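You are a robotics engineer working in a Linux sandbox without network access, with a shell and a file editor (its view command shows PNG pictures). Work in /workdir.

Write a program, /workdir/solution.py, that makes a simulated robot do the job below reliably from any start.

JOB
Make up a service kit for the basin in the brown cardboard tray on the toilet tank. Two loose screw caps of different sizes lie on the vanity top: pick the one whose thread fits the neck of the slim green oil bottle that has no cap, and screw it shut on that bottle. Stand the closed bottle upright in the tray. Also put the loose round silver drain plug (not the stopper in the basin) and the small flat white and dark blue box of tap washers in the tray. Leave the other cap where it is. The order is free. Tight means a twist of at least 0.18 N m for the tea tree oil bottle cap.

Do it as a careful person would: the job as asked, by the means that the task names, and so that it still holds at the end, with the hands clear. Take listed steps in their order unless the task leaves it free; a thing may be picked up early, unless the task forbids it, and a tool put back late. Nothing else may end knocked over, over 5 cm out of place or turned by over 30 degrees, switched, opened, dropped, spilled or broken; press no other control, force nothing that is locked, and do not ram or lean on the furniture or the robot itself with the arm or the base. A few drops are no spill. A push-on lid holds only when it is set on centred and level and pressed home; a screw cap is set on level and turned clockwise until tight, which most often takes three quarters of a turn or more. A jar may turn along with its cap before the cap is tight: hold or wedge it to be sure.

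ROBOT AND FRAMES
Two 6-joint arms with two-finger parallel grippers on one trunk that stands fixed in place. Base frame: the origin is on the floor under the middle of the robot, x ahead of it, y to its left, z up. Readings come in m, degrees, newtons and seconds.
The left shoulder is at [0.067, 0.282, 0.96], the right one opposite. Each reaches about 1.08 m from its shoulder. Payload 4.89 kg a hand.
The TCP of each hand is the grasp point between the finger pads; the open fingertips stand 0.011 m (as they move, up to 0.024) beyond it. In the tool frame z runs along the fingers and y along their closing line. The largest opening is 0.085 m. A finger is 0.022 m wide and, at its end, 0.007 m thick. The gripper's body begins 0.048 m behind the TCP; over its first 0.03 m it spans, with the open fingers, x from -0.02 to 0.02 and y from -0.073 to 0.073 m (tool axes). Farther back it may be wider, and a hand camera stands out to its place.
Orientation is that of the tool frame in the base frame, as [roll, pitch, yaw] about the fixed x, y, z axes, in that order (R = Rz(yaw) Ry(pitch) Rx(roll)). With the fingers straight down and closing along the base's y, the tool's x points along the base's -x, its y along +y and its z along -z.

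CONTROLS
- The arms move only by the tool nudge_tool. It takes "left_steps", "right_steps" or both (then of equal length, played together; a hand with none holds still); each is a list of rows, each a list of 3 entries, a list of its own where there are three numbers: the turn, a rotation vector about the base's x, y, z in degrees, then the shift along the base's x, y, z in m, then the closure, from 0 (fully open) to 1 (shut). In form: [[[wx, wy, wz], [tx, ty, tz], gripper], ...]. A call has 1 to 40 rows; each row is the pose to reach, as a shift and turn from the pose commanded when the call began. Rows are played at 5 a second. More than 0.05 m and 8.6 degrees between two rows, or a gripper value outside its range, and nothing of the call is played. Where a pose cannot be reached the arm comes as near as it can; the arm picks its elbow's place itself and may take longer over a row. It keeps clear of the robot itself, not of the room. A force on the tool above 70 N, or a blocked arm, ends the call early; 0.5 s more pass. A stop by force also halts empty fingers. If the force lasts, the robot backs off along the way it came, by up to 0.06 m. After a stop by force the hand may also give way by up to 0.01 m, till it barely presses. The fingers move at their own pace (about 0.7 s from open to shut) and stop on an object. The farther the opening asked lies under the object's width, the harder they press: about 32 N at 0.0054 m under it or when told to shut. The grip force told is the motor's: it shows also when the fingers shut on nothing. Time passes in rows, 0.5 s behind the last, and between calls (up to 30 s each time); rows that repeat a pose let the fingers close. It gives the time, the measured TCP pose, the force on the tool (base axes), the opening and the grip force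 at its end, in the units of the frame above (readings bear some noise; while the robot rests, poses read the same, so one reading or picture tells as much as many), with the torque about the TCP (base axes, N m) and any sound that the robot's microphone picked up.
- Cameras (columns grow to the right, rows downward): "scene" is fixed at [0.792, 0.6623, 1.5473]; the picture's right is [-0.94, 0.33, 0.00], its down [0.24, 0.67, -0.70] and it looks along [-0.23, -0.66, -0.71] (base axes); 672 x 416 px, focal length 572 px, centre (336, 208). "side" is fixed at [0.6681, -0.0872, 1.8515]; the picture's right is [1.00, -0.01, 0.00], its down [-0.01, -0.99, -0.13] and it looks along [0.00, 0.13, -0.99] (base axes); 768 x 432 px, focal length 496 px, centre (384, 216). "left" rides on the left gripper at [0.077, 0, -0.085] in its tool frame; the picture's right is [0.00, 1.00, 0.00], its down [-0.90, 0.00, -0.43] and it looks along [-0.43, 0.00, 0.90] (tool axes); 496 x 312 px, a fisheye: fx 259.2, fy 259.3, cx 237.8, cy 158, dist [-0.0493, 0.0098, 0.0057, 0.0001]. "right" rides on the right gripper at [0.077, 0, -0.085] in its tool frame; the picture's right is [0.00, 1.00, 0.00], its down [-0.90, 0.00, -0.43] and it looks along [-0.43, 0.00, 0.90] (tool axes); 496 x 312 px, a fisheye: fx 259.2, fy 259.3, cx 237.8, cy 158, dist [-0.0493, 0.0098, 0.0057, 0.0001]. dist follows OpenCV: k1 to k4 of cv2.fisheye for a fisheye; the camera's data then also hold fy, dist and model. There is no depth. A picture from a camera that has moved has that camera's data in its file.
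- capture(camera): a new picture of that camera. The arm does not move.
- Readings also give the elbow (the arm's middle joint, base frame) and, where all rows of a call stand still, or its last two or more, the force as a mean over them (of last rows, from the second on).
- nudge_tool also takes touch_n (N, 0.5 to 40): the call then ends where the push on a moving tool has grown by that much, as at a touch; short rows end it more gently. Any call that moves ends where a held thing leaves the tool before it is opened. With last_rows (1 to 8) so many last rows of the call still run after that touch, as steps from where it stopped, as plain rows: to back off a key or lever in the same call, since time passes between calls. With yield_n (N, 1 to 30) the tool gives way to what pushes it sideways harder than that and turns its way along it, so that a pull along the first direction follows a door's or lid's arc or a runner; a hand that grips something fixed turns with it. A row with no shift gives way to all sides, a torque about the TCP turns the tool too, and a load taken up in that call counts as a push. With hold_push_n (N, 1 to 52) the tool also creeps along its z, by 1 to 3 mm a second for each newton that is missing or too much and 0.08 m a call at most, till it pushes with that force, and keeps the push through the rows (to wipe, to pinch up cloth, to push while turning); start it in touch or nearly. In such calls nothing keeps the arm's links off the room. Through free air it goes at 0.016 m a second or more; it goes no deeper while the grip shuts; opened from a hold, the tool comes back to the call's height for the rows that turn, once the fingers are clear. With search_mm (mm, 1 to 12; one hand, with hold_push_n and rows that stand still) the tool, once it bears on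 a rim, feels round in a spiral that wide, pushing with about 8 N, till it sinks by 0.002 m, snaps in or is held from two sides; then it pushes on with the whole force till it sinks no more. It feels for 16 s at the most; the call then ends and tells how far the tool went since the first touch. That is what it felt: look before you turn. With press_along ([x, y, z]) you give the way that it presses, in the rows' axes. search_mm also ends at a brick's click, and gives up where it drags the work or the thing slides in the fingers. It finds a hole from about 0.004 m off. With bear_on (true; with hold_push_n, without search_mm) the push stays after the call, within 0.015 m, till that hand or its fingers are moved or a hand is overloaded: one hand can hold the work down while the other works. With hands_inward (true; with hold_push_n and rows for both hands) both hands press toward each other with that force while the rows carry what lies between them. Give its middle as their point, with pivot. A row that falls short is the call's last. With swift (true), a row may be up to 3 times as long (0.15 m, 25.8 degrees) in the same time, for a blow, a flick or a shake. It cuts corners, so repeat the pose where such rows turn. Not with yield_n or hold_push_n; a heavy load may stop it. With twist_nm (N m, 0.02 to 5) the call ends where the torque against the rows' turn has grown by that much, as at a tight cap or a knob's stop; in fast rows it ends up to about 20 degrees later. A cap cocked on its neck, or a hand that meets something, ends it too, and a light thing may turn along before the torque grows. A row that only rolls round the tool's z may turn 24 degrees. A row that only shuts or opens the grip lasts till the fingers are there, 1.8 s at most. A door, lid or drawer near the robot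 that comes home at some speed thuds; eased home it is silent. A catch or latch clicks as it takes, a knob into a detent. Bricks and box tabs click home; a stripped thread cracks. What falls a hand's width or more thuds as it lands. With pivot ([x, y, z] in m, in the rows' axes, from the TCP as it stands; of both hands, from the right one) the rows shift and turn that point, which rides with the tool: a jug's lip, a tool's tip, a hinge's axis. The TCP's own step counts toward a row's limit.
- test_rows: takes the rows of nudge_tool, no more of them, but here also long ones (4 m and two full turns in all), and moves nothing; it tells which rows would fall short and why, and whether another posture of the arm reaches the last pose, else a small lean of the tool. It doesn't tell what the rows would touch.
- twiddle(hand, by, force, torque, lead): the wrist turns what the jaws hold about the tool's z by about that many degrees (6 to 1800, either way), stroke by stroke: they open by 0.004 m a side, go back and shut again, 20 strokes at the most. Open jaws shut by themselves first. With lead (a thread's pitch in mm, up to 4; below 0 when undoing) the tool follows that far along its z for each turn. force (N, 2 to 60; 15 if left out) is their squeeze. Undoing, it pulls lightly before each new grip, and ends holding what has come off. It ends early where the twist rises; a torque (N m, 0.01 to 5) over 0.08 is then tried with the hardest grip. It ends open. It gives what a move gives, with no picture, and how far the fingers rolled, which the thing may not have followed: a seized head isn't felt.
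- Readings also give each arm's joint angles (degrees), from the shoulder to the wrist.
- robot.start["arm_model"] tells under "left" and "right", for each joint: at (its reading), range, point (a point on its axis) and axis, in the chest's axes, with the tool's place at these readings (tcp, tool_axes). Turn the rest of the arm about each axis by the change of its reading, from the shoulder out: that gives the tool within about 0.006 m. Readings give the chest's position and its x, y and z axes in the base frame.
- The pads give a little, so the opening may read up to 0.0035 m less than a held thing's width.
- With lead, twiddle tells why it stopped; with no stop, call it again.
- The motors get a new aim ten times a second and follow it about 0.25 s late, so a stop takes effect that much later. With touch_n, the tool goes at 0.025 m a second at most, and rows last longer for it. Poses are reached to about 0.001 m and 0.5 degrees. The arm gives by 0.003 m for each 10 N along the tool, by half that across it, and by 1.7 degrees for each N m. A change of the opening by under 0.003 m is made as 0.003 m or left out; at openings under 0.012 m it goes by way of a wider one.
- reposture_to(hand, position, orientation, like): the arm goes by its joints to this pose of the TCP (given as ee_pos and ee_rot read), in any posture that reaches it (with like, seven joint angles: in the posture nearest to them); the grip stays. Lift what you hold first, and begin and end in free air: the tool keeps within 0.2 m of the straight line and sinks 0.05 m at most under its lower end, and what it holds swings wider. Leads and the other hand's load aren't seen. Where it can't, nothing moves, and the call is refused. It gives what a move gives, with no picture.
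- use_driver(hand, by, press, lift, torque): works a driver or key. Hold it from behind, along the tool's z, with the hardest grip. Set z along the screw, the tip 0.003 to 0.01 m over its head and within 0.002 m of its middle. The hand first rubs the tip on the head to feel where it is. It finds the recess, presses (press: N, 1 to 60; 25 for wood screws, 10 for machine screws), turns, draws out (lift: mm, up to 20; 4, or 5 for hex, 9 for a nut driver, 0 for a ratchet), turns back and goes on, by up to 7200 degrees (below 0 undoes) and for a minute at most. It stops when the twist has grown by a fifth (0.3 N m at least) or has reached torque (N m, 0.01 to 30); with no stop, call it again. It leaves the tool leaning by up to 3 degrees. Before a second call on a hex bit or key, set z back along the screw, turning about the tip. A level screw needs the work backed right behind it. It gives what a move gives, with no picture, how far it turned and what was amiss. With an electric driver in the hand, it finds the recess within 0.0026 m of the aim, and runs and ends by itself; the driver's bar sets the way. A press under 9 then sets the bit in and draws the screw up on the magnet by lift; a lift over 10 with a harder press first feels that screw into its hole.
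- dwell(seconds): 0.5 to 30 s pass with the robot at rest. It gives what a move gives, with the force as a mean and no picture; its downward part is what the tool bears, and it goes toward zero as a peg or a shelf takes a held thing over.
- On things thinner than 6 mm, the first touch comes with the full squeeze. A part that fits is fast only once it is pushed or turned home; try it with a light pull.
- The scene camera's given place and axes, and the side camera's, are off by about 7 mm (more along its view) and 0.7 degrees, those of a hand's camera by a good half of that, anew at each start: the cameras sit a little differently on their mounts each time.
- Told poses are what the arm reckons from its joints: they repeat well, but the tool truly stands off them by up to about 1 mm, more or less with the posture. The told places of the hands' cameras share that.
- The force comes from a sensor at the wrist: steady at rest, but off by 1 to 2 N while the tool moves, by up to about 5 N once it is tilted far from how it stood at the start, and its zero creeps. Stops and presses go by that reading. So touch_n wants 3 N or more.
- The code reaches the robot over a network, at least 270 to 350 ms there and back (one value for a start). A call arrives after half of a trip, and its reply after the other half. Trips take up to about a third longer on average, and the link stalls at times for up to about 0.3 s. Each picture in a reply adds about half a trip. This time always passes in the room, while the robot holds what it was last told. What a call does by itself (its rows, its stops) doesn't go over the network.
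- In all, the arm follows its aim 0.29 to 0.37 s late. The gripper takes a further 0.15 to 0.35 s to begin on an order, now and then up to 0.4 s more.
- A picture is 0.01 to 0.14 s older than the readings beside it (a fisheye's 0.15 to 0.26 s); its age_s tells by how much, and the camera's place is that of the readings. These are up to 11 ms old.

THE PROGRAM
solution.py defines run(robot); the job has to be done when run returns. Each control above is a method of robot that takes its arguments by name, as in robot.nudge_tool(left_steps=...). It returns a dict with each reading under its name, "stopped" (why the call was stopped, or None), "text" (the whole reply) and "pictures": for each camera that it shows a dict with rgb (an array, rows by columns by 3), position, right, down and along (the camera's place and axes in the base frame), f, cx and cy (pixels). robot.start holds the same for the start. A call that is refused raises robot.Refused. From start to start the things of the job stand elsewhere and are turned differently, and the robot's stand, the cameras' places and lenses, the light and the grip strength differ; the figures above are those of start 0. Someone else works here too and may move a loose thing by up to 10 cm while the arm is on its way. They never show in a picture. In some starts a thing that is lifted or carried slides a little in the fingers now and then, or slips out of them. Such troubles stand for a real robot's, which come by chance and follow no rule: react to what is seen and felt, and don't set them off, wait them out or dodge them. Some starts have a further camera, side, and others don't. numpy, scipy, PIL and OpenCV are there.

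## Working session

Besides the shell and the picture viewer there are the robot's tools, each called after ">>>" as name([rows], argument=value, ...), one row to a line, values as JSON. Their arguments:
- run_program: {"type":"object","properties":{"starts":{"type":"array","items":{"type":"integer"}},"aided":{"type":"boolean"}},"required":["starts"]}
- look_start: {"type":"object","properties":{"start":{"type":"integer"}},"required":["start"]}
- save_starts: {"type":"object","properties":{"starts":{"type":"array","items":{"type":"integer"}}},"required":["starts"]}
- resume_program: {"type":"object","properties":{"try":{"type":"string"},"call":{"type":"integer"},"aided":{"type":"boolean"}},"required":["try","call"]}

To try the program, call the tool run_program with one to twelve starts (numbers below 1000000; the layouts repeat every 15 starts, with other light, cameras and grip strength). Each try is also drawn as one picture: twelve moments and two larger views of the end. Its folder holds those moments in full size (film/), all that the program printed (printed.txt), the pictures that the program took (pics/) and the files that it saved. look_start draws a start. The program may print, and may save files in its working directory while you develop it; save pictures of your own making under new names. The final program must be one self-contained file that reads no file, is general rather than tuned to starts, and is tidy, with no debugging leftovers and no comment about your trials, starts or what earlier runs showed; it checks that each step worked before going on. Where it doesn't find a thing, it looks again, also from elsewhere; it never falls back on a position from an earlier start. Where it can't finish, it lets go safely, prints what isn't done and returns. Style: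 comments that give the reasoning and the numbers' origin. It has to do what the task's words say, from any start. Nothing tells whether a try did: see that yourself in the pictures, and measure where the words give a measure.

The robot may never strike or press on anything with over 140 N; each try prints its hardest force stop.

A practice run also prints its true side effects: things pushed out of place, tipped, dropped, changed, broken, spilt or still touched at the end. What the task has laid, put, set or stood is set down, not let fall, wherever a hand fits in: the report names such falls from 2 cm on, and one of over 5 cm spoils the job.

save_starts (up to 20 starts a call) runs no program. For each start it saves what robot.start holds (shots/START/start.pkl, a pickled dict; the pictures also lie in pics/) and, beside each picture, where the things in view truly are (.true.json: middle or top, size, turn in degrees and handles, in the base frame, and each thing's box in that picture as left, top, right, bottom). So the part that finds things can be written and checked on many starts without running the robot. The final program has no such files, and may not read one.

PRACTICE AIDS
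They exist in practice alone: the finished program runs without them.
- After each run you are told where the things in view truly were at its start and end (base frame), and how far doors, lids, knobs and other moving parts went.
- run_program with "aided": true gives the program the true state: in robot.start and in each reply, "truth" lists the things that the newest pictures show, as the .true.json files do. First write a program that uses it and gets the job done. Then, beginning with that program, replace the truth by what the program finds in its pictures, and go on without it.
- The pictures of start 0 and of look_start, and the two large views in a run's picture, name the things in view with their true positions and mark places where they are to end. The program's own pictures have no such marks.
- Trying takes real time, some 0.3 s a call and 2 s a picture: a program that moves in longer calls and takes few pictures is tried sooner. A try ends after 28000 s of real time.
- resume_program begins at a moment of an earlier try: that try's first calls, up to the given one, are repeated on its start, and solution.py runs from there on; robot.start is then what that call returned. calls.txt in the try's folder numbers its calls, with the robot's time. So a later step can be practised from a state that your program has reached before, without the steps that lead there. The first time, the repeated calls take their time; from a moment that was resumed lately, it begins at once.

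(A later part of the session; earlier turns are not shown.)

>>> run_program(starts=[100,101,102,103,104,105,106,107,108,109,110,111], aided=true)

```text
start 100: the program ran to its end; ended at 302 s after 161 calls; force stops 0; side effects: none; picture: runs/024_start100/film.png
truly, at the start (base frame, m): tea tree oil bottle middle [0.508, 0.23, 0.794], turned -90.0 degrees; plug middle [0.661, 0.257, 0.793], turned -156.0 degrees; bulb tray top [0.875, -0.15, 0.723], turned -90.0 degrees; tap washer box middle [0.765, 0.23, 0.792], turned -90.0 degrees; mouthwash bottle cap middle [0.46, 0.29, 0.79], turned -90.0 degrees; tea tree oil bottle cap middle [0.48, 0.2, 0.79], turned -90.0 degrees; nail remover bottle cap middle [0.856, 0.231, 0.906], turned -90.0 degrees; face wash tube middle [0.863, 0.292, 0.869], turned -98.0 degrees; serum bottle cap middle [0.887, 0.228, 0.947], turned -90.0 degrees; nail remover bottle middle [0.856, 0.231, 0.847], turned -90.0 degrees; argan oil bottle cap middle [0.866, 0.142, 0.941], turned -90.0 degrees; body mist can cap middle [0.926, 0.305, 1.011], turned -110.0 degrees; body mist can button middle [0.926, 0.305, 1.011], slid to -0.0 (shut 0.0, open 0.003); right tip-out tray middle [0.457, 0.389, 0.649], turned to -0.0 degrees (shut 0.0, open 42.0); body mist can cap middle [0.928, 0.262, 1.006], turned -110.0 degrees; body mist can button middle [0.928, 0.262, 1.009], slid to -0.0 (shut 0.0, open 0.003)
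truly, at the end (base frame, m): tea tree oil bottle middle [0.858, -0.158, 0.796], turned -166.0 degrees; plug middle [0.877, -0.237, 0.737], turned 164.0 degrees; bulb tray top [0.875, -0.15, 0.723], turned -90.0 degrees; tap washer box middle [0.878, -0.069, 0.736], turned -89.0 degrees; mouthwash bottle cap middle [0.46, 0.29, 0.79], turned -90.0 degrees; tea tree oil bottle cap middle [0.858, -0.158, 0.864], turned -117.0 degrees; right tip-out tray middle [0.457, 0.389, 0.649], turned to -0.0 degrees (shut 0.0, open 42.0); basin cold tap middle [0.882, 0.522, 0.847], turned to 0.0 degrees (shut 0.0, open 80.0); soap dispenser pump middle [0.919, 0.408, 0.925], slid to -0.0 (shut 0.0, open 0.014); basin stopper middle [0.675, 0.59, 0.66], slid to 0.0 (shut 0.0, open 0.01); face wash tube middle [0.863, 0.292, 0.869], turned -98.0 degrees
truly, parts that move: body mist can button slides from 0 (shut) to 3 (open) mm: -0 at the start, -0 to -0 on the way, -0 at the end; right tip-out tray turns from 0 (shut) to 42 (open) degrees: -0 at the start, -0 to -0 on the way, -0 at the end; basin cold tap turns from 0 (shut) to 80 (open) degrees: 0 at the start, 0 to 0 on the way, 0 at the end; soap dispenser pump slides from 0 (shut) to 14 (open) mm: -0 at the start, -0 to -0 on the way, -0 at the end; basin stopper slides from 0 (shut) to 10 (open) mm: 0 at the start, 0 to 0 on the way, 0 at the end; flush lever turns from 0 (shut) to 35 (open) degrees: -0 at the start, -0 to -0 on the way, -0 at the end; face wash tube flip lid turns from 0 (shut) to 150 (open) degrees: -0 at the start, -0 to -0 on the way, -0 at the end
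[161] The plug is in the tray.
[161] The closed bottle is in the tray.
[161] The box is in the tray.

start 101: the program ran to its end; ended at 171 s after 88 calls; force stops 0; side effects: none; picture: runs/024_start101/film.png
truly, at the start (base frame, m): tea tree oil bottle middle [0.508, 0.13, 0.794], turned -90.0 degrees; plug middle [0.633, 0.111, 0.793], turned 78.0 degrees; bulb tray top [0.875, -0.25, 0.723], turned -90.0 degrees; tap washer box middle [0.765, 0.13, 0.792], turned -90.0 degrees; mouthwash bottle cap middle [0.46, 0.19, 0.79], turned -90.0 degrees; tea tree oil bottle cap middle [0.48, 0.1, 0.79], turned -90.0 degrees; nail remover bottle cap middle [0.856, 0.131, 0.906], turned -90.0 degrees; face wash tube middle [0.863, 0.192, 0.869], turned -98.0 degrees; serum bottle cap middle [0.887, 0.128, 0.947], turned -90.0 degrees; soap dispenser pump middle [0.919, 0.308, 0.925], slid to -0.0 (shut 0.0, open 0.014); body mist can button middle [0.926, 0.205, 1.011], slid to -0.0 (shut 0.0, open 0.003); body mist can cap middle [0.926, 0.205, 1.011], turned -110.0 degrees; nail remover bottle middle [0.856, 0.131, 0.847], turned -90.0 degrees; body mist can button middle [0.928, 0.162, 1.009], slid to -0.0 (shut 0.0, open 0.003); body mist can cap middle [0.928, 0.162, 1.006], turned -110.0 degrees; body mist can middle [0.926, 0.205, 0.893], turned -110.0 degrees
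truly, at the end (base frame, m): tea tree oil bottle middle [0.632, 0.226, 0.794], turned 52.0 degrees; plug middle [0.877, -0.339, 0.737], turned 42.0 degrees; bulb tray top [0.875, -0.25, 0.723], turned -90.0 degrees; tap washer box middle [0.876, -0.172, 0.736], turned -90.0 degrees; mouthwash bottle cap middle [0.46, 0.19, 0.79], turned -90.0 degrees; tea tree oil bottle cap middle [0.48, 0.1, 0.79], turned -90.0 degrees; basin stopper middle [0.675, 0.49, 0.66], slid to 0.0 (shut 0.0, open 0.01); argan oil bottle cap middle [0.866, 0.042, 0.941], turned -90.0 degrees; basin cold tap middle [0.882, 0.422, 0.847], turned to 0.0 degrees (shut 0.0, open 80.0); right tip-out tray middle [0.457, 0.289, 0.649], turned to -0.0 degrees (shut 0.0, open 42.0); basin hot tap middle [0.882, 0.558, 0.847], turned to 0.0 degrees (shut 0.0, open 80.0); pop-up drain rod middle [0.908, 0.49, 0.864], slid to -0.0 (shut 0.0, open 0.03)
truly, parts that move: soap dispenser pump slides from 0 (shut) to 14 (open) mm: -0 at the start, -0 to -0 on the way, -0 at the end; body mist can button slides from 0 (shut) to 3 (open) mm: -0 at the start, -0 to -0 on the way, -0 at the end; basin stopper slides from 0 (shut) to 10 (open) mm: 0 at the start, 0 to 0 on the way, 0 at the end; basin cold tap turns from 0 (shut) to 80 (open) degrees: 0 at the start, 0 to 0 on the way, 0 at the end; basin hot tap turns from 0 (shut) to 80 (open) degrees: 0 at the start, 0 to 0 on the way, 0 at the end; right tip-out tray turns from 0 (shut) to 42 (open) degrees: -0 at the start, -0 to -0 on the way, -0 at the end; pop-up drain rod slides from 0 (shut) to 30 (open) mm: -0 at the start, -0 to -0 on the way, -0 at the end; flush lever turns from 0 (shut) to 35 (open) degrees: -0 at the start, -0 to -0 on the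 way, -0 at the end
[72] Setback: the bottle slipped out.
[80] Setback: there is no room for the right hand.
[80] Setback: there is no room for the right hand.
[80] Setback: there is no room for the right hand.
[80] Setback: there is no room for the right hand.
[80] Setback: there is no room for the right hand.
[80] Setback: there is no room for the right hand.
[88] Not done: the cap is not tight on the bottle.
[88] The plug is in the tray.
[88] Not done: the closed bottle is not in the tray.
[88] The box is in the tray.

start 102: the program ran to its end; ended at 274 s after 153 calls; force stops 0; side effects: none; picture: runs/024_start102/film.png
truly, at the start (base frame, m): tea tree oil bottle middle [0.458, 0.23, 0.794], turned -90.0 degrees; plug middle [0.605, 0.22, 0.793], turned -137.0 degrees; bulb tray top [0.825, -0.15, 0.723], turned -90.0 degrees; tap washer box middle [0.715, 0.23, 0.792], turned -90.0 degrees; nail remover bottle cap middle [0.806, 0.231, 0.906], turned -90.0 degrees; serum bottle cap middle [0.837, 0.228, 0.947], turned -90.0 degrees; body mist can cap middle [0.876, 0.305, 1.011], turned -110.0 degrees; face wash tube middle [0.813, 0.292, 0.869], turned -98.0 degrees; body mist can cap middle [0.878, 0.262, 1.006], turned -110.0 degrees; mouthwash bottle cap middle [0.41, 0.29, 0.79], turned -90.0 degrees; nail remover bottle middle [0.806, 0.231, 0.847], turned -90.0 degrees; argan oil bottle cap middle [0.816, 0.142, 0.941], turned -90.0 degrees; soap dispenser pump middle [0.869, 0.408, 0.925], slid to -0.0 (shut 0.0, open 0.014); tea tree oil bottle cap middle [0.43, 0.2, 0.79], turned -90.0 degrees; hair oil bottle cap middle [0.883, 0.21, 0.999], turned -105.0 degrees; serum bottle middle [0.837, 0.228, 0.87],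 turned -90.0 degrees
truly, at the end (base frame, m): tea tree oil bottle middle [0.807, -0.156, 0.796], turned 169.0 degrees; plug middle [0.827, -0.237, 0.737], turned -178.0 degrees; bulb tray top [0.825, -0.15, 0.723], turned -90.0 degrees; tap washer box middle [0.829, -0.071, 0.736], turned -90.0 degrees; mouthwash bottle cap middle [0.41, 0.29, 0.79], turned -90.0 degrees; tea tree oil bottle cap middle [0.807, -0.156, 0.864], turned -122.0 degrees; basin cold tap middle [0.832, 0.522, 0.847], turned to 0.0 degrees (shut 0.0, open 80.0); soap dispenser pump middle [0.869, 0.408, 0.925], slid to -0.0 (shut 0.0, open 0.014); face wash tube middle [0.813, 0.292, 0.869], turned -98.0 degrees; body mist can cap middle [0.876, 0.305, 1.011], turned -110.0 degrees; nail remover bottle cap middle [0.806, 0.231, 0.906], turned -90.0 degrees; body mist can button middle [0.876, 0.305, 1.011], slid to -0.0 (shut 0.0, open 0.003); right tip-out tray middle [0.407, 0.389, 0.649], turned to -0.0 degrees (shut 0.0, open 42.0); pop-up drain rod middle [0.858, 0.59, 0.864], slid to -0.0 (shut 0.0, open 0.03); serum bottle cap middle [0.837, 0.228, 0.947], turned -90.0 degrees; basin stopper middle [0.625, 0.59, 0.66], slid to 0.0 (shut 0.0, open 0.01)
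truly, parts that move: soap dispenser pump slides from 0 (shut) to 14 (open) mm: -0 at the start, -0 to -0 on the way, -0 at the end; basin cold tap turns from 0 (shut) to 80 (open) degrees: 0 at the start, 0 to 0 on the way, 0 at the end; pop-up drain rod slides from 0 (shut) to 30 (open) mm: -0 at the start, -0 to -0 on the way, -0 at the end; flush lever turns from 0 (shut) to 35 (open) degrees: -0 at the start, -0 to -0 on the way, -0 at the end; face wash tube flip lid turns from 0 (shut) to 150 (open) degrees: -0 at the start, -0 to -0 on the way, -0 at the end; body mist can button slides from 0 (shut) to 3 (open) mm: -0 at the start, -0 to -0 on the way, -0 at the end; basin stopper slides from 0 (shut) to 10 (open) mm: 0 at the start, 0 to 0 on the way, 0 at the end; basin hot tap turns from 0 (shut) to 80 (open) degrees: 0 at the start, 0 to 0 on the way, 0 at the end
[153] The plug is in the tray.
[153] The closed bottle is in the tray.
[153] The box is in the tray.

start 103: the program ran to its end; ended at 282 s after 163 calls; force stops 0; side effects: none; picture: runs/024_start103/film.png
truly, at the start (base frame, m): tea tree oil bottle middle [0.508, 0.18, 0.794], turned -90.0 degrees; plug middle [0.639, 0.16, 0.793], turned -63.0 degrees; bulb tray top [0.875, -0.2, 0.723], turned -90.0 degrees; tap washer box middle [0.748, 0.227, 0.792], turned -65.0 degrees; soap dispenser pump middle [0.919, 0.358, 0.925], slid to -0.0 (shut 0.0, open 0.014); basin cold tap middle [0.882, 0.472, 0.847], turned to 0.0 degrees (shut 0.0, open 80.0); body mist can button middle [0.926, 0.255, 1.011], slid to -0.0 (shut 0.0, open 0.003); body mist can cap middle [0.926, 0.255, 1.011], turned -110.0 degrees; face wash tube middle [0.863, 0.242, 0.869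], turned -98.0 degrees; pop-up drain rod middle [0.908, 0.54, 0.864], slid to -0.0 (shut 0.0, open 0.03); soap dispenser middle [0.922, 0.348, 0.841], turned -160.0 degrees; nail remover bottle cap middle [0.856, 0.181, 0.906], turned -90.0 degrees; body mist can middle [0.926, 0.255, 0.893], turned -110.0 degrees; serum bottle cap middle [0.887, 0.178, 0.947], turned -90.0 degrees; body mist can button middle [0.928, 0.212, 1.009], slid to -0.0 (shut 0.0, open 0.003); body mist can cap middle [0.928, 0.212, 1.006], turned -110.0 degrees
truly, at the end (base frame, m): tea tree oil bottle middle [0.858, -0.208, 0.796], turned -172.0 degrees; plug middle [0.879, -0.287, 0.737], turned -102.0 degrees; bulb tray top [0.875, -0.2, 0.723], turned -90.0 degrees; tap washer box middle [0.877, -0.121, 0.736], turned -90.0 degrees; mouthwash bottle cap middle [0.46, 0.24, 0.79], turned -90.0 degrees; tea tree oil bottle cap middle [0.858, -0.208, 0.864], turned -118.0 degrees; right tip-out tray middle [0.457, 0.339, 0.649], turned to -0.0 degrees (shut 0.0, open 42.0); basin cold tap middle [0.882, 0.472, 0.847], turned to 0.0 degrees (shut 0.0, open 80.0); basin stopper middle [0.675, 0.54, 0.66], slid to 0.0 (shut 0.0, open 0.01)
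truly, parts that move: soap dispenser pump slides from 0 (shut) to 14 (open) mm: -0 at the start, -0 to -0 on the way, -0 at the end; basin cold tap turns from 0 (shut) to 80 (open) degrees: 0 at the start, 0 to 0 on the way, 0 at the end; body mist can button slides from 0 (shut) to 3 (open) mm: -0 at the start, -0 to -0 on the way, -0 at the end; pop-up drain rod slides from 0 (shut) to 30 (open) mm: -0 at the start, -0 to -0 on the way, -0 at the end; right tip-out tray turns from 0 (shut) to 42 (open) degrees: -0 at the start, -0 to -0 on the way, -0 at the end; basin stopper slides from 0 (shut) to 10 (open) mm: 0 at the start, 0 to 0 on the way, 0 at the end; flush lever turns from 0 (shut) to 35 (open) degrees: -0 at the start, -0 to -0 on the way, -0 at the end; face wash tube flip lid turns from 0 (shut) to 150 (open) degrees: -0 at the start, -0 to -0 on the way, -0 at the end
[163] The plug is in the tray.
[163] The closed bottle is in the tray.
[163] The box is in the tray.

start 104: the program ran to its end; ended at 264 s after 148 calls; force stops 0; side effects: none; picture: runs/024_start104/film.png
truly, at the start (base frame, m): tea tree oil bottle middle [0.508, 0.18, 0.794], turned -90.0 degrees; plug middle [0.654, 0.199, 0.793], turned 22.0 degrees; bulb tray top [0.875, -0.2, 0.723], turned -90.0 degrees; tap washer box middle [0.765, 0.18, 0.792], turned -90.0 degrees; basin cold tap middle [0.882, 0.472, 0.847], turned to 0.0 degrees (shut 0.0, open 80.0); soap dispenser pump middle [0.919, 0.358, 0.925], slid to -0.0 (shut 0.0, open 0.014); face wash tube middle [0.863, 0.242, 0.869], turned -98.0 degrees; mouthwash bottle cap middle [0.46, 0.24, 0.79], turned -90.0 degrees; body mist can cap middle [0.926, 0.255, 1.011], turned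 -110.0 degrees; pop-up drain rod middle [0.908, 0.54, 0.864], slid to -0.0 (shut 0.0, open 0.03); nail remover bottle cap middle [0.856, 0.181, 0.906], turned -90.0 degrees; soap dispenser middle [0.922, 0.348, 0.841], turned -160.0 degrees; serum bottle cap middle [0.887, 0.178, 0.947], turned -90.0 degrees; body mist can middle [0.926, 0.255, 0.893], turned -110.0 degrees; basin hot tap middle [0.882, 0.608, 0.847], turned to 0.0 degrees (shut 0.0, open 80.0); body mist can button middle [0.928, 0.212, 1.009], slid to -0.0 (shut 0.0, open 0.003)
truly, at the end (base frame, m): tea tree oil bottle middle [0.858, -0.206, 0.796], turned -170.0 degrees; plug middle [0.878, -0.286, 0.737], turned -15.0 degrees; bulb tray top [0.875, -0.2, 0.723], turned -90.0 degrees; tap washer box middle [0.877, -0.12, 0.736], turned -90.0 degrees; mouthwash bottle cap middle [0.46, 0.24, 0.79], turned -90.0 degrees; tea tree oil bottle cap middle [0.858, -0.206, 0.864], turned -123.0 degrees; right tip-out tray middle [0.457, 0.339, 0.649], turned to -0.0 degrees (shut 0.0, open 42.0); basin cold tap middle [0.882, 0.472, 0.847], turned to 0.0 degrees (shut 0.0, open 80.0); basin stopper middle [0.675, 0.54, 0.66], slid to 0.0 (shut 0.0, open 0.01)
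truly, parts that move: basin cold tap turns from 0 (shut) to 80 (open) degrees: 0 at the start, 0 to 0 on the way, 0 at the end; soap dispenser pump slides from 0 (shut) to 14 (open) mm: -0 at the start, -0 to -0 on the way, -0 at the end; pop-up drain rod slides from 0 (shut) to 30 (open) mm: -0 at the start, -0 to -0 on the way, -0 at the end; basin hot tap turns from 0 (shut) to 80 (open) degrees: 0 at the start, 0 to 0 on the way, 0 at the end; body mist can button slides from 0 (shut) to 3 (open) mm: -0 at the start, -0 to -0 on the way, -0 at the end; right tip-out tray turns from 0 (shut) to 42 (open) degrees: -0 at the start, -0 to -0 on the way, -0 at the end; basin stopper slides from 0 (shut) to 10 (open) mm: 0 at the start, 0 to 0 on the way, 0 at the end; flush lever turns from 0 (shut) to 35 (open) degrees: -0 at the start, -0 to -0 on the way, -0 at the end
[148] The plug is in the tray.
[148] The closed bottle is in the tray.
[148] The box is in the tray.

start 105: the program ran to its end; ended at 270 s after 160 calls; force stops 0; side effects: none; picture: runs/024_start105/film.png
truly, at the start (base frame, m): tea tree oil bottle middle [0.508, 0.18, 0.794], turned -90.0 degrees; plug middle [0.647, 0.173, 0.793], turned 110.0 degrees; bulb tray top [0.875, -0.2, 0.723], turned -90.0 degrees; tap washer box middle [0.765, 0.18, 0.792], turned -90.0 degrees; soap dispenser pump middle [0.919, 0.358, 0.925], slid to -0.0 (shut 0.0, open 0.014); body mist can cap middle [0.926, 0.255, 1.011], turned -110.0 degrees; body mist can button middle [0.926, 0.255, 1.011], slid to -0.0 (shut 0.0, open 0.003); basin cold tap middle [0.882, 0.472, 0.847], turned to 0.0 degrees (shut 0.0, open 80.0); face wash tube middle [0.863, 0.242, 0.869], turned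 -98.0 degrees; nail remover bottle cap middle [0.856, 0.181, 0.906], turned -90.0 degrees; body mist can cap middle [0.928, 0.212, 1.006], turned -110.0 degrees; body mist can button middle [0.928, 0.212, 1.009], slid to -0.0 (shut 0.0, open 0.003); serum bottle cap middle [0.887, 0.178, 0.947], turned -90.0 degrees; pop-up drain rod middle [0.908, 0.54, 0.864], slid to -0.0 (shut 0.0, open 0.03); mouthwash bottle cap middle [0.46, 0.24, 0.79], turned -90.0 degrees; body mist can middle [0.926, 0.255, 0.893], turned -110.0 degrees
truly, at the end (base frame, m): tea tree oil bottle middle [0.859, -0.206, 0.796], turned -167.0 degrees; plug middle [0.879, -0.286, 0.737], turned 73.0 degrees; bulb tray top [0.875, -0.2, 0.723], turned -90.0 degrees; tap washer box middle [0.877, -0.12, 0.736], turned -90.0 degrees; mouthwash bottle cap middle [0.46, 0.24, 0.79], turned -90.0 degrees; tea tree oil bottle cap middle [0.859, -0.206, 0.864], turned -120.0 degrees; right tip-out tray middle [0.457, 0.339, 0.649], turned to -0.0 degrees (shut 0.0, open 42.0); basin cold tap middle [0.882, 0.472, 0.847], turned to 0.0 degrees (shut 0.0, open 80.0); basin stopper middle [0.675, 0.54, 0.66], slid to 0.0 (shut 0.0, open 0.01)
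truly, parts that move: soap dispenser pump slides from 0 (shut) to 14 (open) mm: -0 at the start, -0 to -0 on the way, -0 at the end; body mist can button slides from 0 (shut) to 3 (open) mm: -0 at the start, -0 to -0 on the way, -0 at the end; basin cold tap turns from 0 (shut) to 80 (open) degrees: 0 at the start, 0 to 0 on the way, 0 at the end; pop-up drain rod slides from 0 (shut) to 30 (open) mm: -0 at the start, -0 to -0 on the way, -0 at the end; right tip-out tray turns from 0 (shut) to 42 (open) degrees: -0 at the start, -0 to -0 on the way, -0 at the end; basin stopper slides from 0 (shut) to 10 (open) mm: 0 at the start, 0 to 0 on the way, 0 at the end; flush lever turns from 0 (shut) to 35 (open) degrees: -0 at the start, -0 to -0 on the way, -0 at the end; face wash tube flip lid turns from 0 (shut) to 150 (open) degrees: -0 at the start, -0 to -0 on the way, -0 at the end
[160] The plug is in the tray.
[160] The closed bottle is in the tray.
[160] The box is in the tray.

start 106: the program ran to its end; ended at 293 s after 153 calls; force stops 0; side effects: none; picture: runs/024_start106/film.png
truly, at the start (base frame, m): tea tree oil bottle middle [0.508, 0.18, 0.794], turned -90.0 degrees; plug middle [0.66, 0.242, 0.793], turned 125.0 degrees; bulb tray top [0.875, -0.2, 0.723], turned -90.0 degrees; tap washer box middle [0.765, 0.18, 0.792], turned -90.0 degrees; mouthwash bottle cap middle [0.46, 0.24, 0.79], turned -90.0 degrees; tea tree oil bottle cap middle [0.48, 0.15, 0.79], turned -90.0 degrees; argan oil bottle cap middle [0.866, 0.092, 0.941], turned -90.0 degrees; aloe gel bottle cap middle [0.902, 0.081, 0.967], turned -90.0 degrees; nail remover bottle cap middle [0.856, 0.181, 0.906], turned -90.0 degrees; argan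 oil bottle middle [0.866, 0.092, 0.872], turned -90.0 degrees; aloe gel bottle middle [0.902, 0.081, 0.88], turned -90.0 degrees; serum bottle cap middle [0.887, 0.178, 0.947], turned -90.0 degrees; micellar water bottle cap middle [0.935, 0.106, 0.975], turned -90.0 degrees; face wash tube middle [0.863, 0.242, 0.869], turned -98.0 degrees; body mist can cap middle [0.926, 0.255, 1.011], turned -110.0 degrees; body mist can button middle [0.926, 0.255, 1.011], slid to -0.0 (shut 0.0, open 0.003)
truly, at the end (base frame, m): tea tree oil bottle middle [0.857, -0.205, 0.796], turned -170.0 degrees; plug middle [0.877, -0.284, 0.737], turned 86.0 degrees; bulb tray top [0.875, -0.2, 0.723], turned -90.0 degrees; tap washer box middle [0.876, -0.119, 0.736], turned -90.0 degrees; mouthwash bottle cap middle [0.46, 0.24, 0.79], turned -90.0 degrees; tea tree oil bottle cap middle [0.857, -0.205, 0.864], turned -123.0 degrees; right tip-out tray middle [0.457, 0.339, 0.649], turned to -0.0 degrees (shut 0.0, open 42.0); basin cold tap middle [0.882, 0.472, 0.847], turned to 0.0 degrees (shut 0.0, open 80.0); basin stopper middle [0.675, 0.54, 0.66], slid to 0.0 (shut 0.0, open 0.01)
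truly, parts that move: body mist can button slides from 0 (shut) to 3 (open) mm: -0 at the start, -0 to -0 on the way, -0 at the end; basin cold tap turns from 0 (shut) to 80 (open) degrees: 0 at the start, 0 to 0 on the way, 0 at the end; basin stopper slides from 0 (shut) to 10 (open) mm: 0 at the start, 0 to 0 on the way, 0 at the end; flush lever turns from 0 (shut) to 35 (open) degrees: -0 at the start, -0 to -0 on the way, -0 at the end; face wash tube flip lid turns from 0 (shut) to 150 (open) degrees: -0 at the start, -0 to -0 on the way, -0 at the end; right tip-out tray turns from 0 (shut) to 42 (open) degrees: -0 at the start, -0 to -0 on the way, -0 at the end
[153] The plug is in the tray.
[153] The closed bottle is in the tray.
[153] The box is in the tray.

start 107: the program ran to its end; ended at 273 s after 153 calls; force stops 0; side effects: none; picture: runs/024_start107/film.png
truly, at the start (base frame, m): tea tree oil bottle middle [0.458, 0.13, 0.794], turned -90.0 degrees; plug middle [0.596, 0.092, 0.793], turned -34.0 degrees; bulb tray top [0.825, -0.25, 0.723], turned -90.0 degrees; tap washer box middle [0.715, 0.13, 0.792], turned -90.0 degrees; soap dispenser pump middle [0.869, 0.308, 0.925], slid to -0.0 (shut 0.0, open 0.014); body mist can cap middle [0.876, 0.205, 1.011], turned -110.0 degrees; body mist can button middle [0.876, 0.205, 1.011], slid to -0.0 (shut 0.0, open 0.003); basin cold tap middle [0.832, 0.422, 0.847], turned to 0.0 degrees (shut 0.0, open 80.0); face wash tube middle [0.813, 0.192, 0.869], turned -98.0 degrees; nail remover bottle cap middle [0.806, 0.131, 0.906], turned -90.0 degrees; serum bottle cap middle [0.837, 0.128, 0.947], turned -90.0 degrees; body mist can cap middle [0.878, 0.162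, 1.006], turned -110.0 degrees; body mist can button middle [0.878, 0.162, 1.009], slid to -0.0 (shut 0.0, open 0.003); body mist can middle [0.876, 0.205, 0.893], turned -110.0 degrees; soap dispenser middle [0.872, 0.298, 0.841], turned -160.0 degrees; pop-up drain rod middle [0.858, 0.49, 0.864], slid to -0.0 (shut 0.0, open 0.03)
truly, at the end (base frame, m): tea tree oil bottle middle [0.808, -0.255, 0.796], turned 172.0 degrees; plug middle [0.828, -0.335, 0.737], turned -68.0 degrees; bulb tray top [0.825, -0.25, 0.723], turned -90.0 degrees; tap washer box middle [0.827, -0.168, 0.736], turned -90.0 degrees; tea tree oil bottle cap middle [0.808, -0.255, 0.864], turned -120.0 degrees; mouthwash bottle cap middle [0.41, 0.19, 0.79], turned -90.0 degrees; basin cold tap middle [0.832, 0.422, 0.847], turned to 0.0 degrees (shut 0.0, open 80.0); argan oil bottle cap middle [0.816, 0.042, 0.941], turned -90.0 degrees; basin hot tap middle [0.832, 0.558, 0.847], turned to 0.0 degrees (shut 0.0, open 80.0); pop-up drain rod middle [0.858, 0.49, 0.864], slid to -0.0 (shut 0.0, open 0.03); basin stopper middle [0.625, 0.49, 0.66], slid to 0.0 (shut 0.0, open 0.01); aloe gel bottle cap middle [0.852, 0.031, 0.967], turned -90.0 degrees; soap dispenser pump middle [0.869, 0.308, 0.925], slid to -0.0 (shut 0.0, open 0.014); toothbrush middle [0.781, 0.736, 0.865], turned -124.0 degrees; argan oil bottle middle [0.816, 0.042, 0.872], turned -90.0 degrees; toiletry caddy middle [0.565, 0.834, 0.852], turned -93.0 degrees
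truly, parts that move: soap dispenser pump slides from 0 (shut) to 14 (open) mm: -0 at the start, -0 to -0 on the way, -0 at the end; body mist can button slides from 0 (shut) to 3 (open) mm: -0 at the start, -0 to -0 on the way, -0 at the end; basin cold tap turns from 0 (shut) to 80 (open) degrees: 0 at the start, 0 to 0 on the way, 0 at the end; pop-up drain rod slides from 0 (shut) to 30 (open) mm: -0 at the start, -0 to -0 on the way, -0 at the end; basin hot tap turns from 0 (shut) to 80 (open) degrees: 0 at the start, 0 to 0 on the way, 0 at the end; basin stopper slides from 0 (shut) to 10 (open) mm: 0 at the start, 0 to 0 on the way, 0 at the end; right tip-out tray turns from 0 (shut) to 42 (open) degrees: -0 at the start, -0 to -0 on the way, -0 at the end; flush lever turns from 0 (shut) to 35 (open) degrees: -0 at the start, -0 to -0 on the way, -0 at the end
[153] The plug is in the tray.
[153] The closed bottle is in the tray.
[153] The box is in the tray.

start 108: the program ran to its end; ended at 302 s after 156 calls; force stops 0; side effects: none; picture: runs/024_start108/film.png
truly, at the start (base frame, m): tea tree oil bottle middle [0.508, 0.18, 0.794], turned -90.0 degrees; plug middle [0.652, 0.206, 0.793], turned -93.0 degrees; bulb tray top [0.875, -0.2, 0.723], turned -90.0 degrees; tap washer box middle [0.758, 0.139, 0.792], turned -120.0 degrees; mouthwash bottle cap middle [0.46, 0.24, 0.79], turned -90.0 degrees; tea tree oil bottle cap middle [0.48, 0.15, 0.79], turned -90.0 degrees; face wash tube middle [0.863, 0.242, 0.869], turned -98.0 degrees; nail remover bottle cap middle [0.856, 0.181, 0.906], turned -90.0 degrees; right tip-out tray middle [0.457, 0.339, 0.649], turned to -0.0 degrees (shut 0.0, open 42.0);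 soap dispenser pump middle [0.919, 0.358, 0.925], slid to -0.0 (shut 0.0, open 0.014); basin cold tap middle [0.882, 0.472, 0.847], turned to 0.0 degrees (shut 0.0, open 80.0); nail remover bottle middle [0.856, 0.181, 0.847], turned -90.0 degrees; serum bottle cap middle [0.887, 0.178, 0.947], turned -90.0 degrees; body mist can button middle [0.926, 0.255, 1.011], slid to -0.0 (shut 0.0, open 0.003); body mist can cap middle [0.926, 0.255, 1.011], turned -110.0 degrees; basin stopper middle [0.675, 0.54, 0.66], slid to 0.0 (shut 0.0, open 0.01)
truly, at the end (base frame, m): tea tree oil bottle middle [0.856, -0.206, 0.796], turned -177.0 degrees; plug middle [0.879, -0.286, 0.737], turned -131.0 degrees; bulb tray top [0.875, -0.2, 0.723], turned -90.0 degrees; tap washer box middle [0.877, -0.118, 0.736], turned -90.0 degrees; mouthwash bottle cap middle [0.46, 0.24, 0.79], turned -90.0 degrees; tea tree oil bottle cap middle [0.856, -0.206, 0.864], turned -118.0 degrees; eye wash bottle cap middle [0.605, 0.836, 0.961], turned -90.0 degrees; right tip-out tray middle [0.457, 0.339, 0.649], turned to -0.0 degrees (shut 0.0, open 42.0); eye wash bottle middle [0.605, 0.836, 0.875], turned -90.0 degrees; lotion bottle middle [0.543, 0.854, 0.877], turned 125.0 degrees; basin cold tap middle [0.882, 0.472, 0.847], turned to 0.0 degrees (shut 0.0, open 80.0); basin stopper middle [0.675, 0.54, 0.66], slid to 0.0 (shut 0.0, open 0.01); cream tube middle [0.643, 0.837, 0.878], turned -80.0 degrees; hair oil bottle middle [0.588, 0.869, 0.881], turned -90.0 degrees
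truly, parts that move: right tip-out tray turns from 0 (shut) to 42 (open) degrees: -0 at the start, -0 to -0 on the way, -0 at the end; soap dispenser pump slides from 0 (shut) to 14 (open) mm: -0 at the start, -0 to -0 on the way, -0 at the end; basin cold tap turns from 0 (shut) to 80 (open) degrees: 0 at the start, 0 to 0 on the way, 0 at the end; body mist can button slides from 0 (shut) to 3 (open) mm: -0 at the start, -0 to -0 on the way, -0 at the end; basin stopper slides from 0 (shut) to 10 (open) mm: 0 at the start, 0 to 0 on the way, 0 at the end; flush lever turns from 0 (shut) to 35 (open) degrees: -0 at the start, -0 to -0 on the way, -0 at the end; face wash tube flip lid turns from 0 (shut) to 150 (open) degrees: -0 at the start, -0 to -0 on the way, -0 at the end
[156] The plug is in the tray.
[156] The closed bottle is in the tray.
[156] The box is in the tray.

start 109: the program ran to its end; ended at 263 s after 149 calls; force stops 0; side effects: none; picture: runs/024_start109/film.png
truly, at the start (base frame, m): tea tree oil bottle middle [0.508, 0.13, 0.794], turned -90.0 degrees; plug middle [0.636, 0.107, 0.793], turned -164.0 degrees; bulb tray top [0.875, -0.25, 0.723], turned -90.0 degrees; tap washer box middle [0.765, 0.13, 0.792], turned -90.0 degrees; mouthwash bottle cap middle [0.46, 0.19, 0.79], turned -90.0 degrees; tea tree oil bottle cap middle [0.48, 0.1, 0.79], turned -90.0 degrees; argan oil bottle cap middle [0.866, 0.042, 0.941], turned -90.0 degrees; nail remover bottle cap middle [0.856, 0.131, 0.906], turned -90.0 degrees; aloe gel bottle cap middle [0.902, 0.031, 0.967], turned -90.0 degrees; serum bottle cap middle [0.887, 0.128, 0.947], turned -90.0 degrees; body mist can cap middle [0.926, 0.205, 1.011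], turned -110.0 degrees; body mist can button middle [0.926, 0.205, 1.011], slid to -0.0 (shut 0.0, open 0.003); face wash tube middle [0.863, 0.192, 0.869], turned -98.0 degrees; body mist can cap middle [0.928, 0.162, 1.006], turned -110.0 degrees; argan oil bottle middle [0.866, 0.042, 0.872], turned -90.0 degrees; nail remover bottle middle [0.856, 0.131, 0.847], turned -90.0 degrees
truly, at the end (base frame, m): tea tree oil bottle middle [0.857, -0.255, 0.796], turned -175.0 degrees; plug middle [0.877, -0.336, 0.737], turned 174.0 degrees; bulb tray top [0.875, -0.25, 0.723], turned -90.0 degrees; tap washer box middle [0.877, -0.169, 0.736], turned -89.0 degrees; eye wash bottle cap middle [0.605, 0.786, 0.961], turned -90.0 degrees; lotion bottle cap middle [0.543, 0.804, 0.965], turned 125.0 degrees; toothbrush middle [0.465, 0.787, 0.874], turned -166.0 degrees; hair oil bottle cap middle [0.588, 0.819, 0.963], turned -90.0 degrees; mouthwash bottle cap middle [0.46, 0.19, 0.79], turned -90.0 degrees; eye wash bottle middle [0.605, 0.786, 0.875], turned -90.0 degrees; lotion bottle middle [0.543, 0.804, 0.877], turned 125.0 degrees; deodorant stick cap middle [0.493, 0.842, 0.939], turned -40.0 degrees; tea tree oil bottle cap middle [0.857, -0.255, 0.864], turned -123.0 degrees; cream tube middle [0.643, 0.787, 0.878], turned -80.0 degrees; hair oil bottle middle [0.588, 0.819, 0.881], turned -90.0 degrees; hairbrush middle [0.627, 0.839, 0.884], turned -101.0 degrees
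truly, parts that move: body mist can button slides from 0 (shut) to 3 (open) mm: -0 at the start, -0 to -0 on the way, -0 at the end; flush lever turns from 0 (shut) to 35 (open) degrees: -0 at the start, -0 to -0 on the way, -0 at the end; face wash tube flip lid turns from 0 (shut) to 150 (open) degrees: -0 at the start, -0 to -0 on the way, -0 at the end; basin stopper slides from 0 (shut) to 10 (open) mm: 0 at the start, 0 to 0 on the way, 0 at the end
[149] The plug is in the tray.
[149] The closed bottle is in the tray.
[149] The box is in the tray.

start 110: the program ran to its end; ended at 295 s after 156 calls; force stops 0; side effects: none; picture: runs/024_start110/film.png
truly, at the start (base frame, m): tea tree oil bottle middle [0.508, 0.18, 0.794], turned -90.0 degrees; plug middle [0.655, 0.236, 0.793], turned 111.0 degrees; bulb tray top [0.875, -0.2, 0.723], turned -90.0 degrees; tap washer box middle [0.765, 0.18, 0.792], turned -90.0 degrees; body mist can cap middle [0.926, 0.255, 1.011], turned -110.0 degrees; nail remover bottle cap middle [0.856, 0.181, 0.906], turned -90.0 degrees; body mist can button middle [0.926, 0.255, 1.011], slid to -0.0 (shut 0.0, open 0.003); serum bottle cap middle [0.887, 0.178, 0.947], turned -90.0 degrees; soap dispenser pump middle [0.919, 0.358, 0.925], slid to -0.0 (shut 0.0, open 0.014); face wash tube middle [0.863, 0.242, 0.869], turned -98.0 degrees; body mist can cap middle [0.928, 0.212, 1.006], turned -110.0 degrees; body mist can button middle [0.928, 0.212, 1.009], slid to -0.0 (shut 0.0, open 0.003); nail remover bottle middle [0.856, 0.181, 0.847], turned -90.0 degrees; body mist can middle [0.926, 0.255, 0.893], turned -110.0 degrees; hair oil bottle cap middle [0.933, 0.16, 0.999], turned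 -105.0 degrees; mouthwash bottle cap middle [0.46, 0.24, 0.79], turned -90.0 degrees
truly, at the end (base frame, m): tea tree oil bottle middle [0.856, -0.207, 0.796], turned -174.0 degrees; plug middle [0.876, -0.287, 0.737], turned 74.0 degrees; bulb tray top [0.875, -0.2, 0.723], turned -90.0 degrees; tap washer box middle [0.874, -0.121, 0.736], turned -89.0 degrees; mouthwash bottle cap middle [0.46, 0.24, 0.79], turned -90.0 degrees; tea tree oil bottle cap middle [0.856, -0.207, 0.864], turned -123.0 degrees; right tip-out tray middle [0.457, 0.339, 0.649], turned to -0.0 degrees (shut 0.0, open 42.0); basin cold tap middle [0.882, 0.472, 0.847], turned to 0.0 degrees (shut 0.0, open 80.0); basin stopper middle [0.675, 0.54, 0.66], slid to 0.0 (shut 0.0, open 0.01)
truly, parts that move: body mist can button slides from 0 (shut) to 3 (open) mm: -0 at the start, -0 to -0 on the way, -0 at the end; soap dispenser pump slides from 0 (shut) to 14 (open) mm: -0 at the start, -0 to -0 on the way, -0 at the end; right tip-out tray turns from 0 (shut) to 42 (open) degrees: -0 at the start, -0 to -0 on the way, -0 at the end; basin cold tap turns from 0 (shut) to 80 (open) degrees: 0 at the start, 0 to 0 on the way, 0 at the end; basin stopper slides from 0 (shut) to 10 (open) mm: 0 at the start, 0 to 0 on the way, 0 at the end; flush lever turns from 0 (shut) to 35 (open) degrees: -0 at the start, -0 to -0 on the way, -0 at the end; face wash tube flip lid turns from 0 (shut) to 150 (open) degrees: -0 at the start, -0 to -0 on the way, -0 at the end
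[156] The plug is in the tray.
[156] The closed bottle is in the tray.
[156] The box is in the tray.

start 111: the program ran to its end; ended at 323 s after 180 calls; force stops 0; side effects: none; picture: runs/024_start111/film.png
truly, at the start (base frame, m): tea tree oil bottle middle [0.508, 0.18, 0.794], turned -90.0 degrees; plug middle [0.652, 0.215, 0.793], turned 174.0 degrees; bulb tray top [0.875, -0.2, 0.723], turned -90.0 degrees; tap washer box middle [0.747, 0.201, 0.792], turned -97.0 degrees; soap dispenser pump middle [0.919, 0.358, 0.925], slid to -0.0 (shut 0.0, open 0.014); basin cold tap middle [0.882, 0.472, 0.847], turned to 0.0 degrees (shut 0.0, open 80.0); body mist can cap middle [0.926, 0.255, 1.011], turned -110.0 degrees; body mist can button middle [0.926, 0.255, 1.011], slid to -0.0 (shut 0.0, open 0.003); pop-up drain rod middle [0.908, 0.54, 0.864], slid to -0.0 (shut 0.0, open 0.03); face wash tube middle [0.863, 0.242, 0.869], turned -98.0 degrees; mouthwash bottle cap middle [0.46, 0.24, 0.79], turned -90.0 degrees; nail remover bottle cap middle [0.856, 0.181, 0.906], turned -90.0 degrees; body mist can cap middle [0.928, 0.212, 1.006], turned -110.0 degrees; body mist can button middle [0.928, 0.212, 1.009], slid to -0.0 (shut 0.0, open 0.003); serum bottle cap middle [0.887, 0.178, 0.947], turned -90.0 degrees; basin hot tap middle [0.882, 0.608, 0.847], turned to 0.0 degrees (shut 0.0, open 80.0)
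truly, at the end (base frame, m): tea tree oil bottle middle [0.859, -0.207, 0.796], turned -64.0 degrees; plug middle [0.877, -0.286, 0.737], turned 136.0 degrees; bulb tray top [0.875, -0.2, 0.723], turned -90.0 degrees; tap washer box middle [0.877, -0.119, 0.736], turned -89.0 degrees; mouthwash bottle cap middle [0.459, 0.243, 0.79], turned -91.0 degrees; tea tree oil bottle cap middle [0.859, -0.207, 0.864], turned -118.0 degrees; right tip-out tray middle [0.457, 0.339, 0.649], turned to -0.0 degrees (shut 0.0, open 42.0); basin cold tap middle [0.882, 0.472, 0.847], turned to 0.0 degrees (shut 0.0, open 80.0); basin stopper middle [0.675, 0.54, 0.66], slid to 0.0 (shut 0.0, open 0.01)
truly, parts that move: soap dispenser pump slides from 0 (shut) to 14 (open) mm: -0 at the start, -0 to -0 on the way, -0 at the end; basin cold tap turns from 0 (shut) to 80 (open) degrees: 0 at the start, 0 to 0 on the way, 0 at the end; body mist can button slides from 0 (shut) to 3 (open) mm: -0 at the start, -0 to -0 on the way, -0 at the end; pop-up drain rod slides from 0 (shut) to 30 (open) mm: -0 at the start, -0 to -0 on the way, -0 at the end; basin hot tap turns from 0 (shut) to 80 (open) degrees: 0 at the start, 0 to 0 on the way, 0 at the end; right tip-out tray turns from 0 (shut) to 42 (open) degrees: -0 at the start, -0 to -0 on the way, -0 at the end; basin stopper slides from 0 (shut) to 10 (open) mm: 0 at the start, 0 to 0 on the way, 0 at the end; flush lever turns from 0 (shut) to 35 (open) degrees: -0 at the start, -0 to -0 on the way, -0 at the end
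[71] Setback: the bottle slipped out.
[180] The plug is in the tray.
[180] The closed bottle is in the tray.
[180] The box is in the tray.
```

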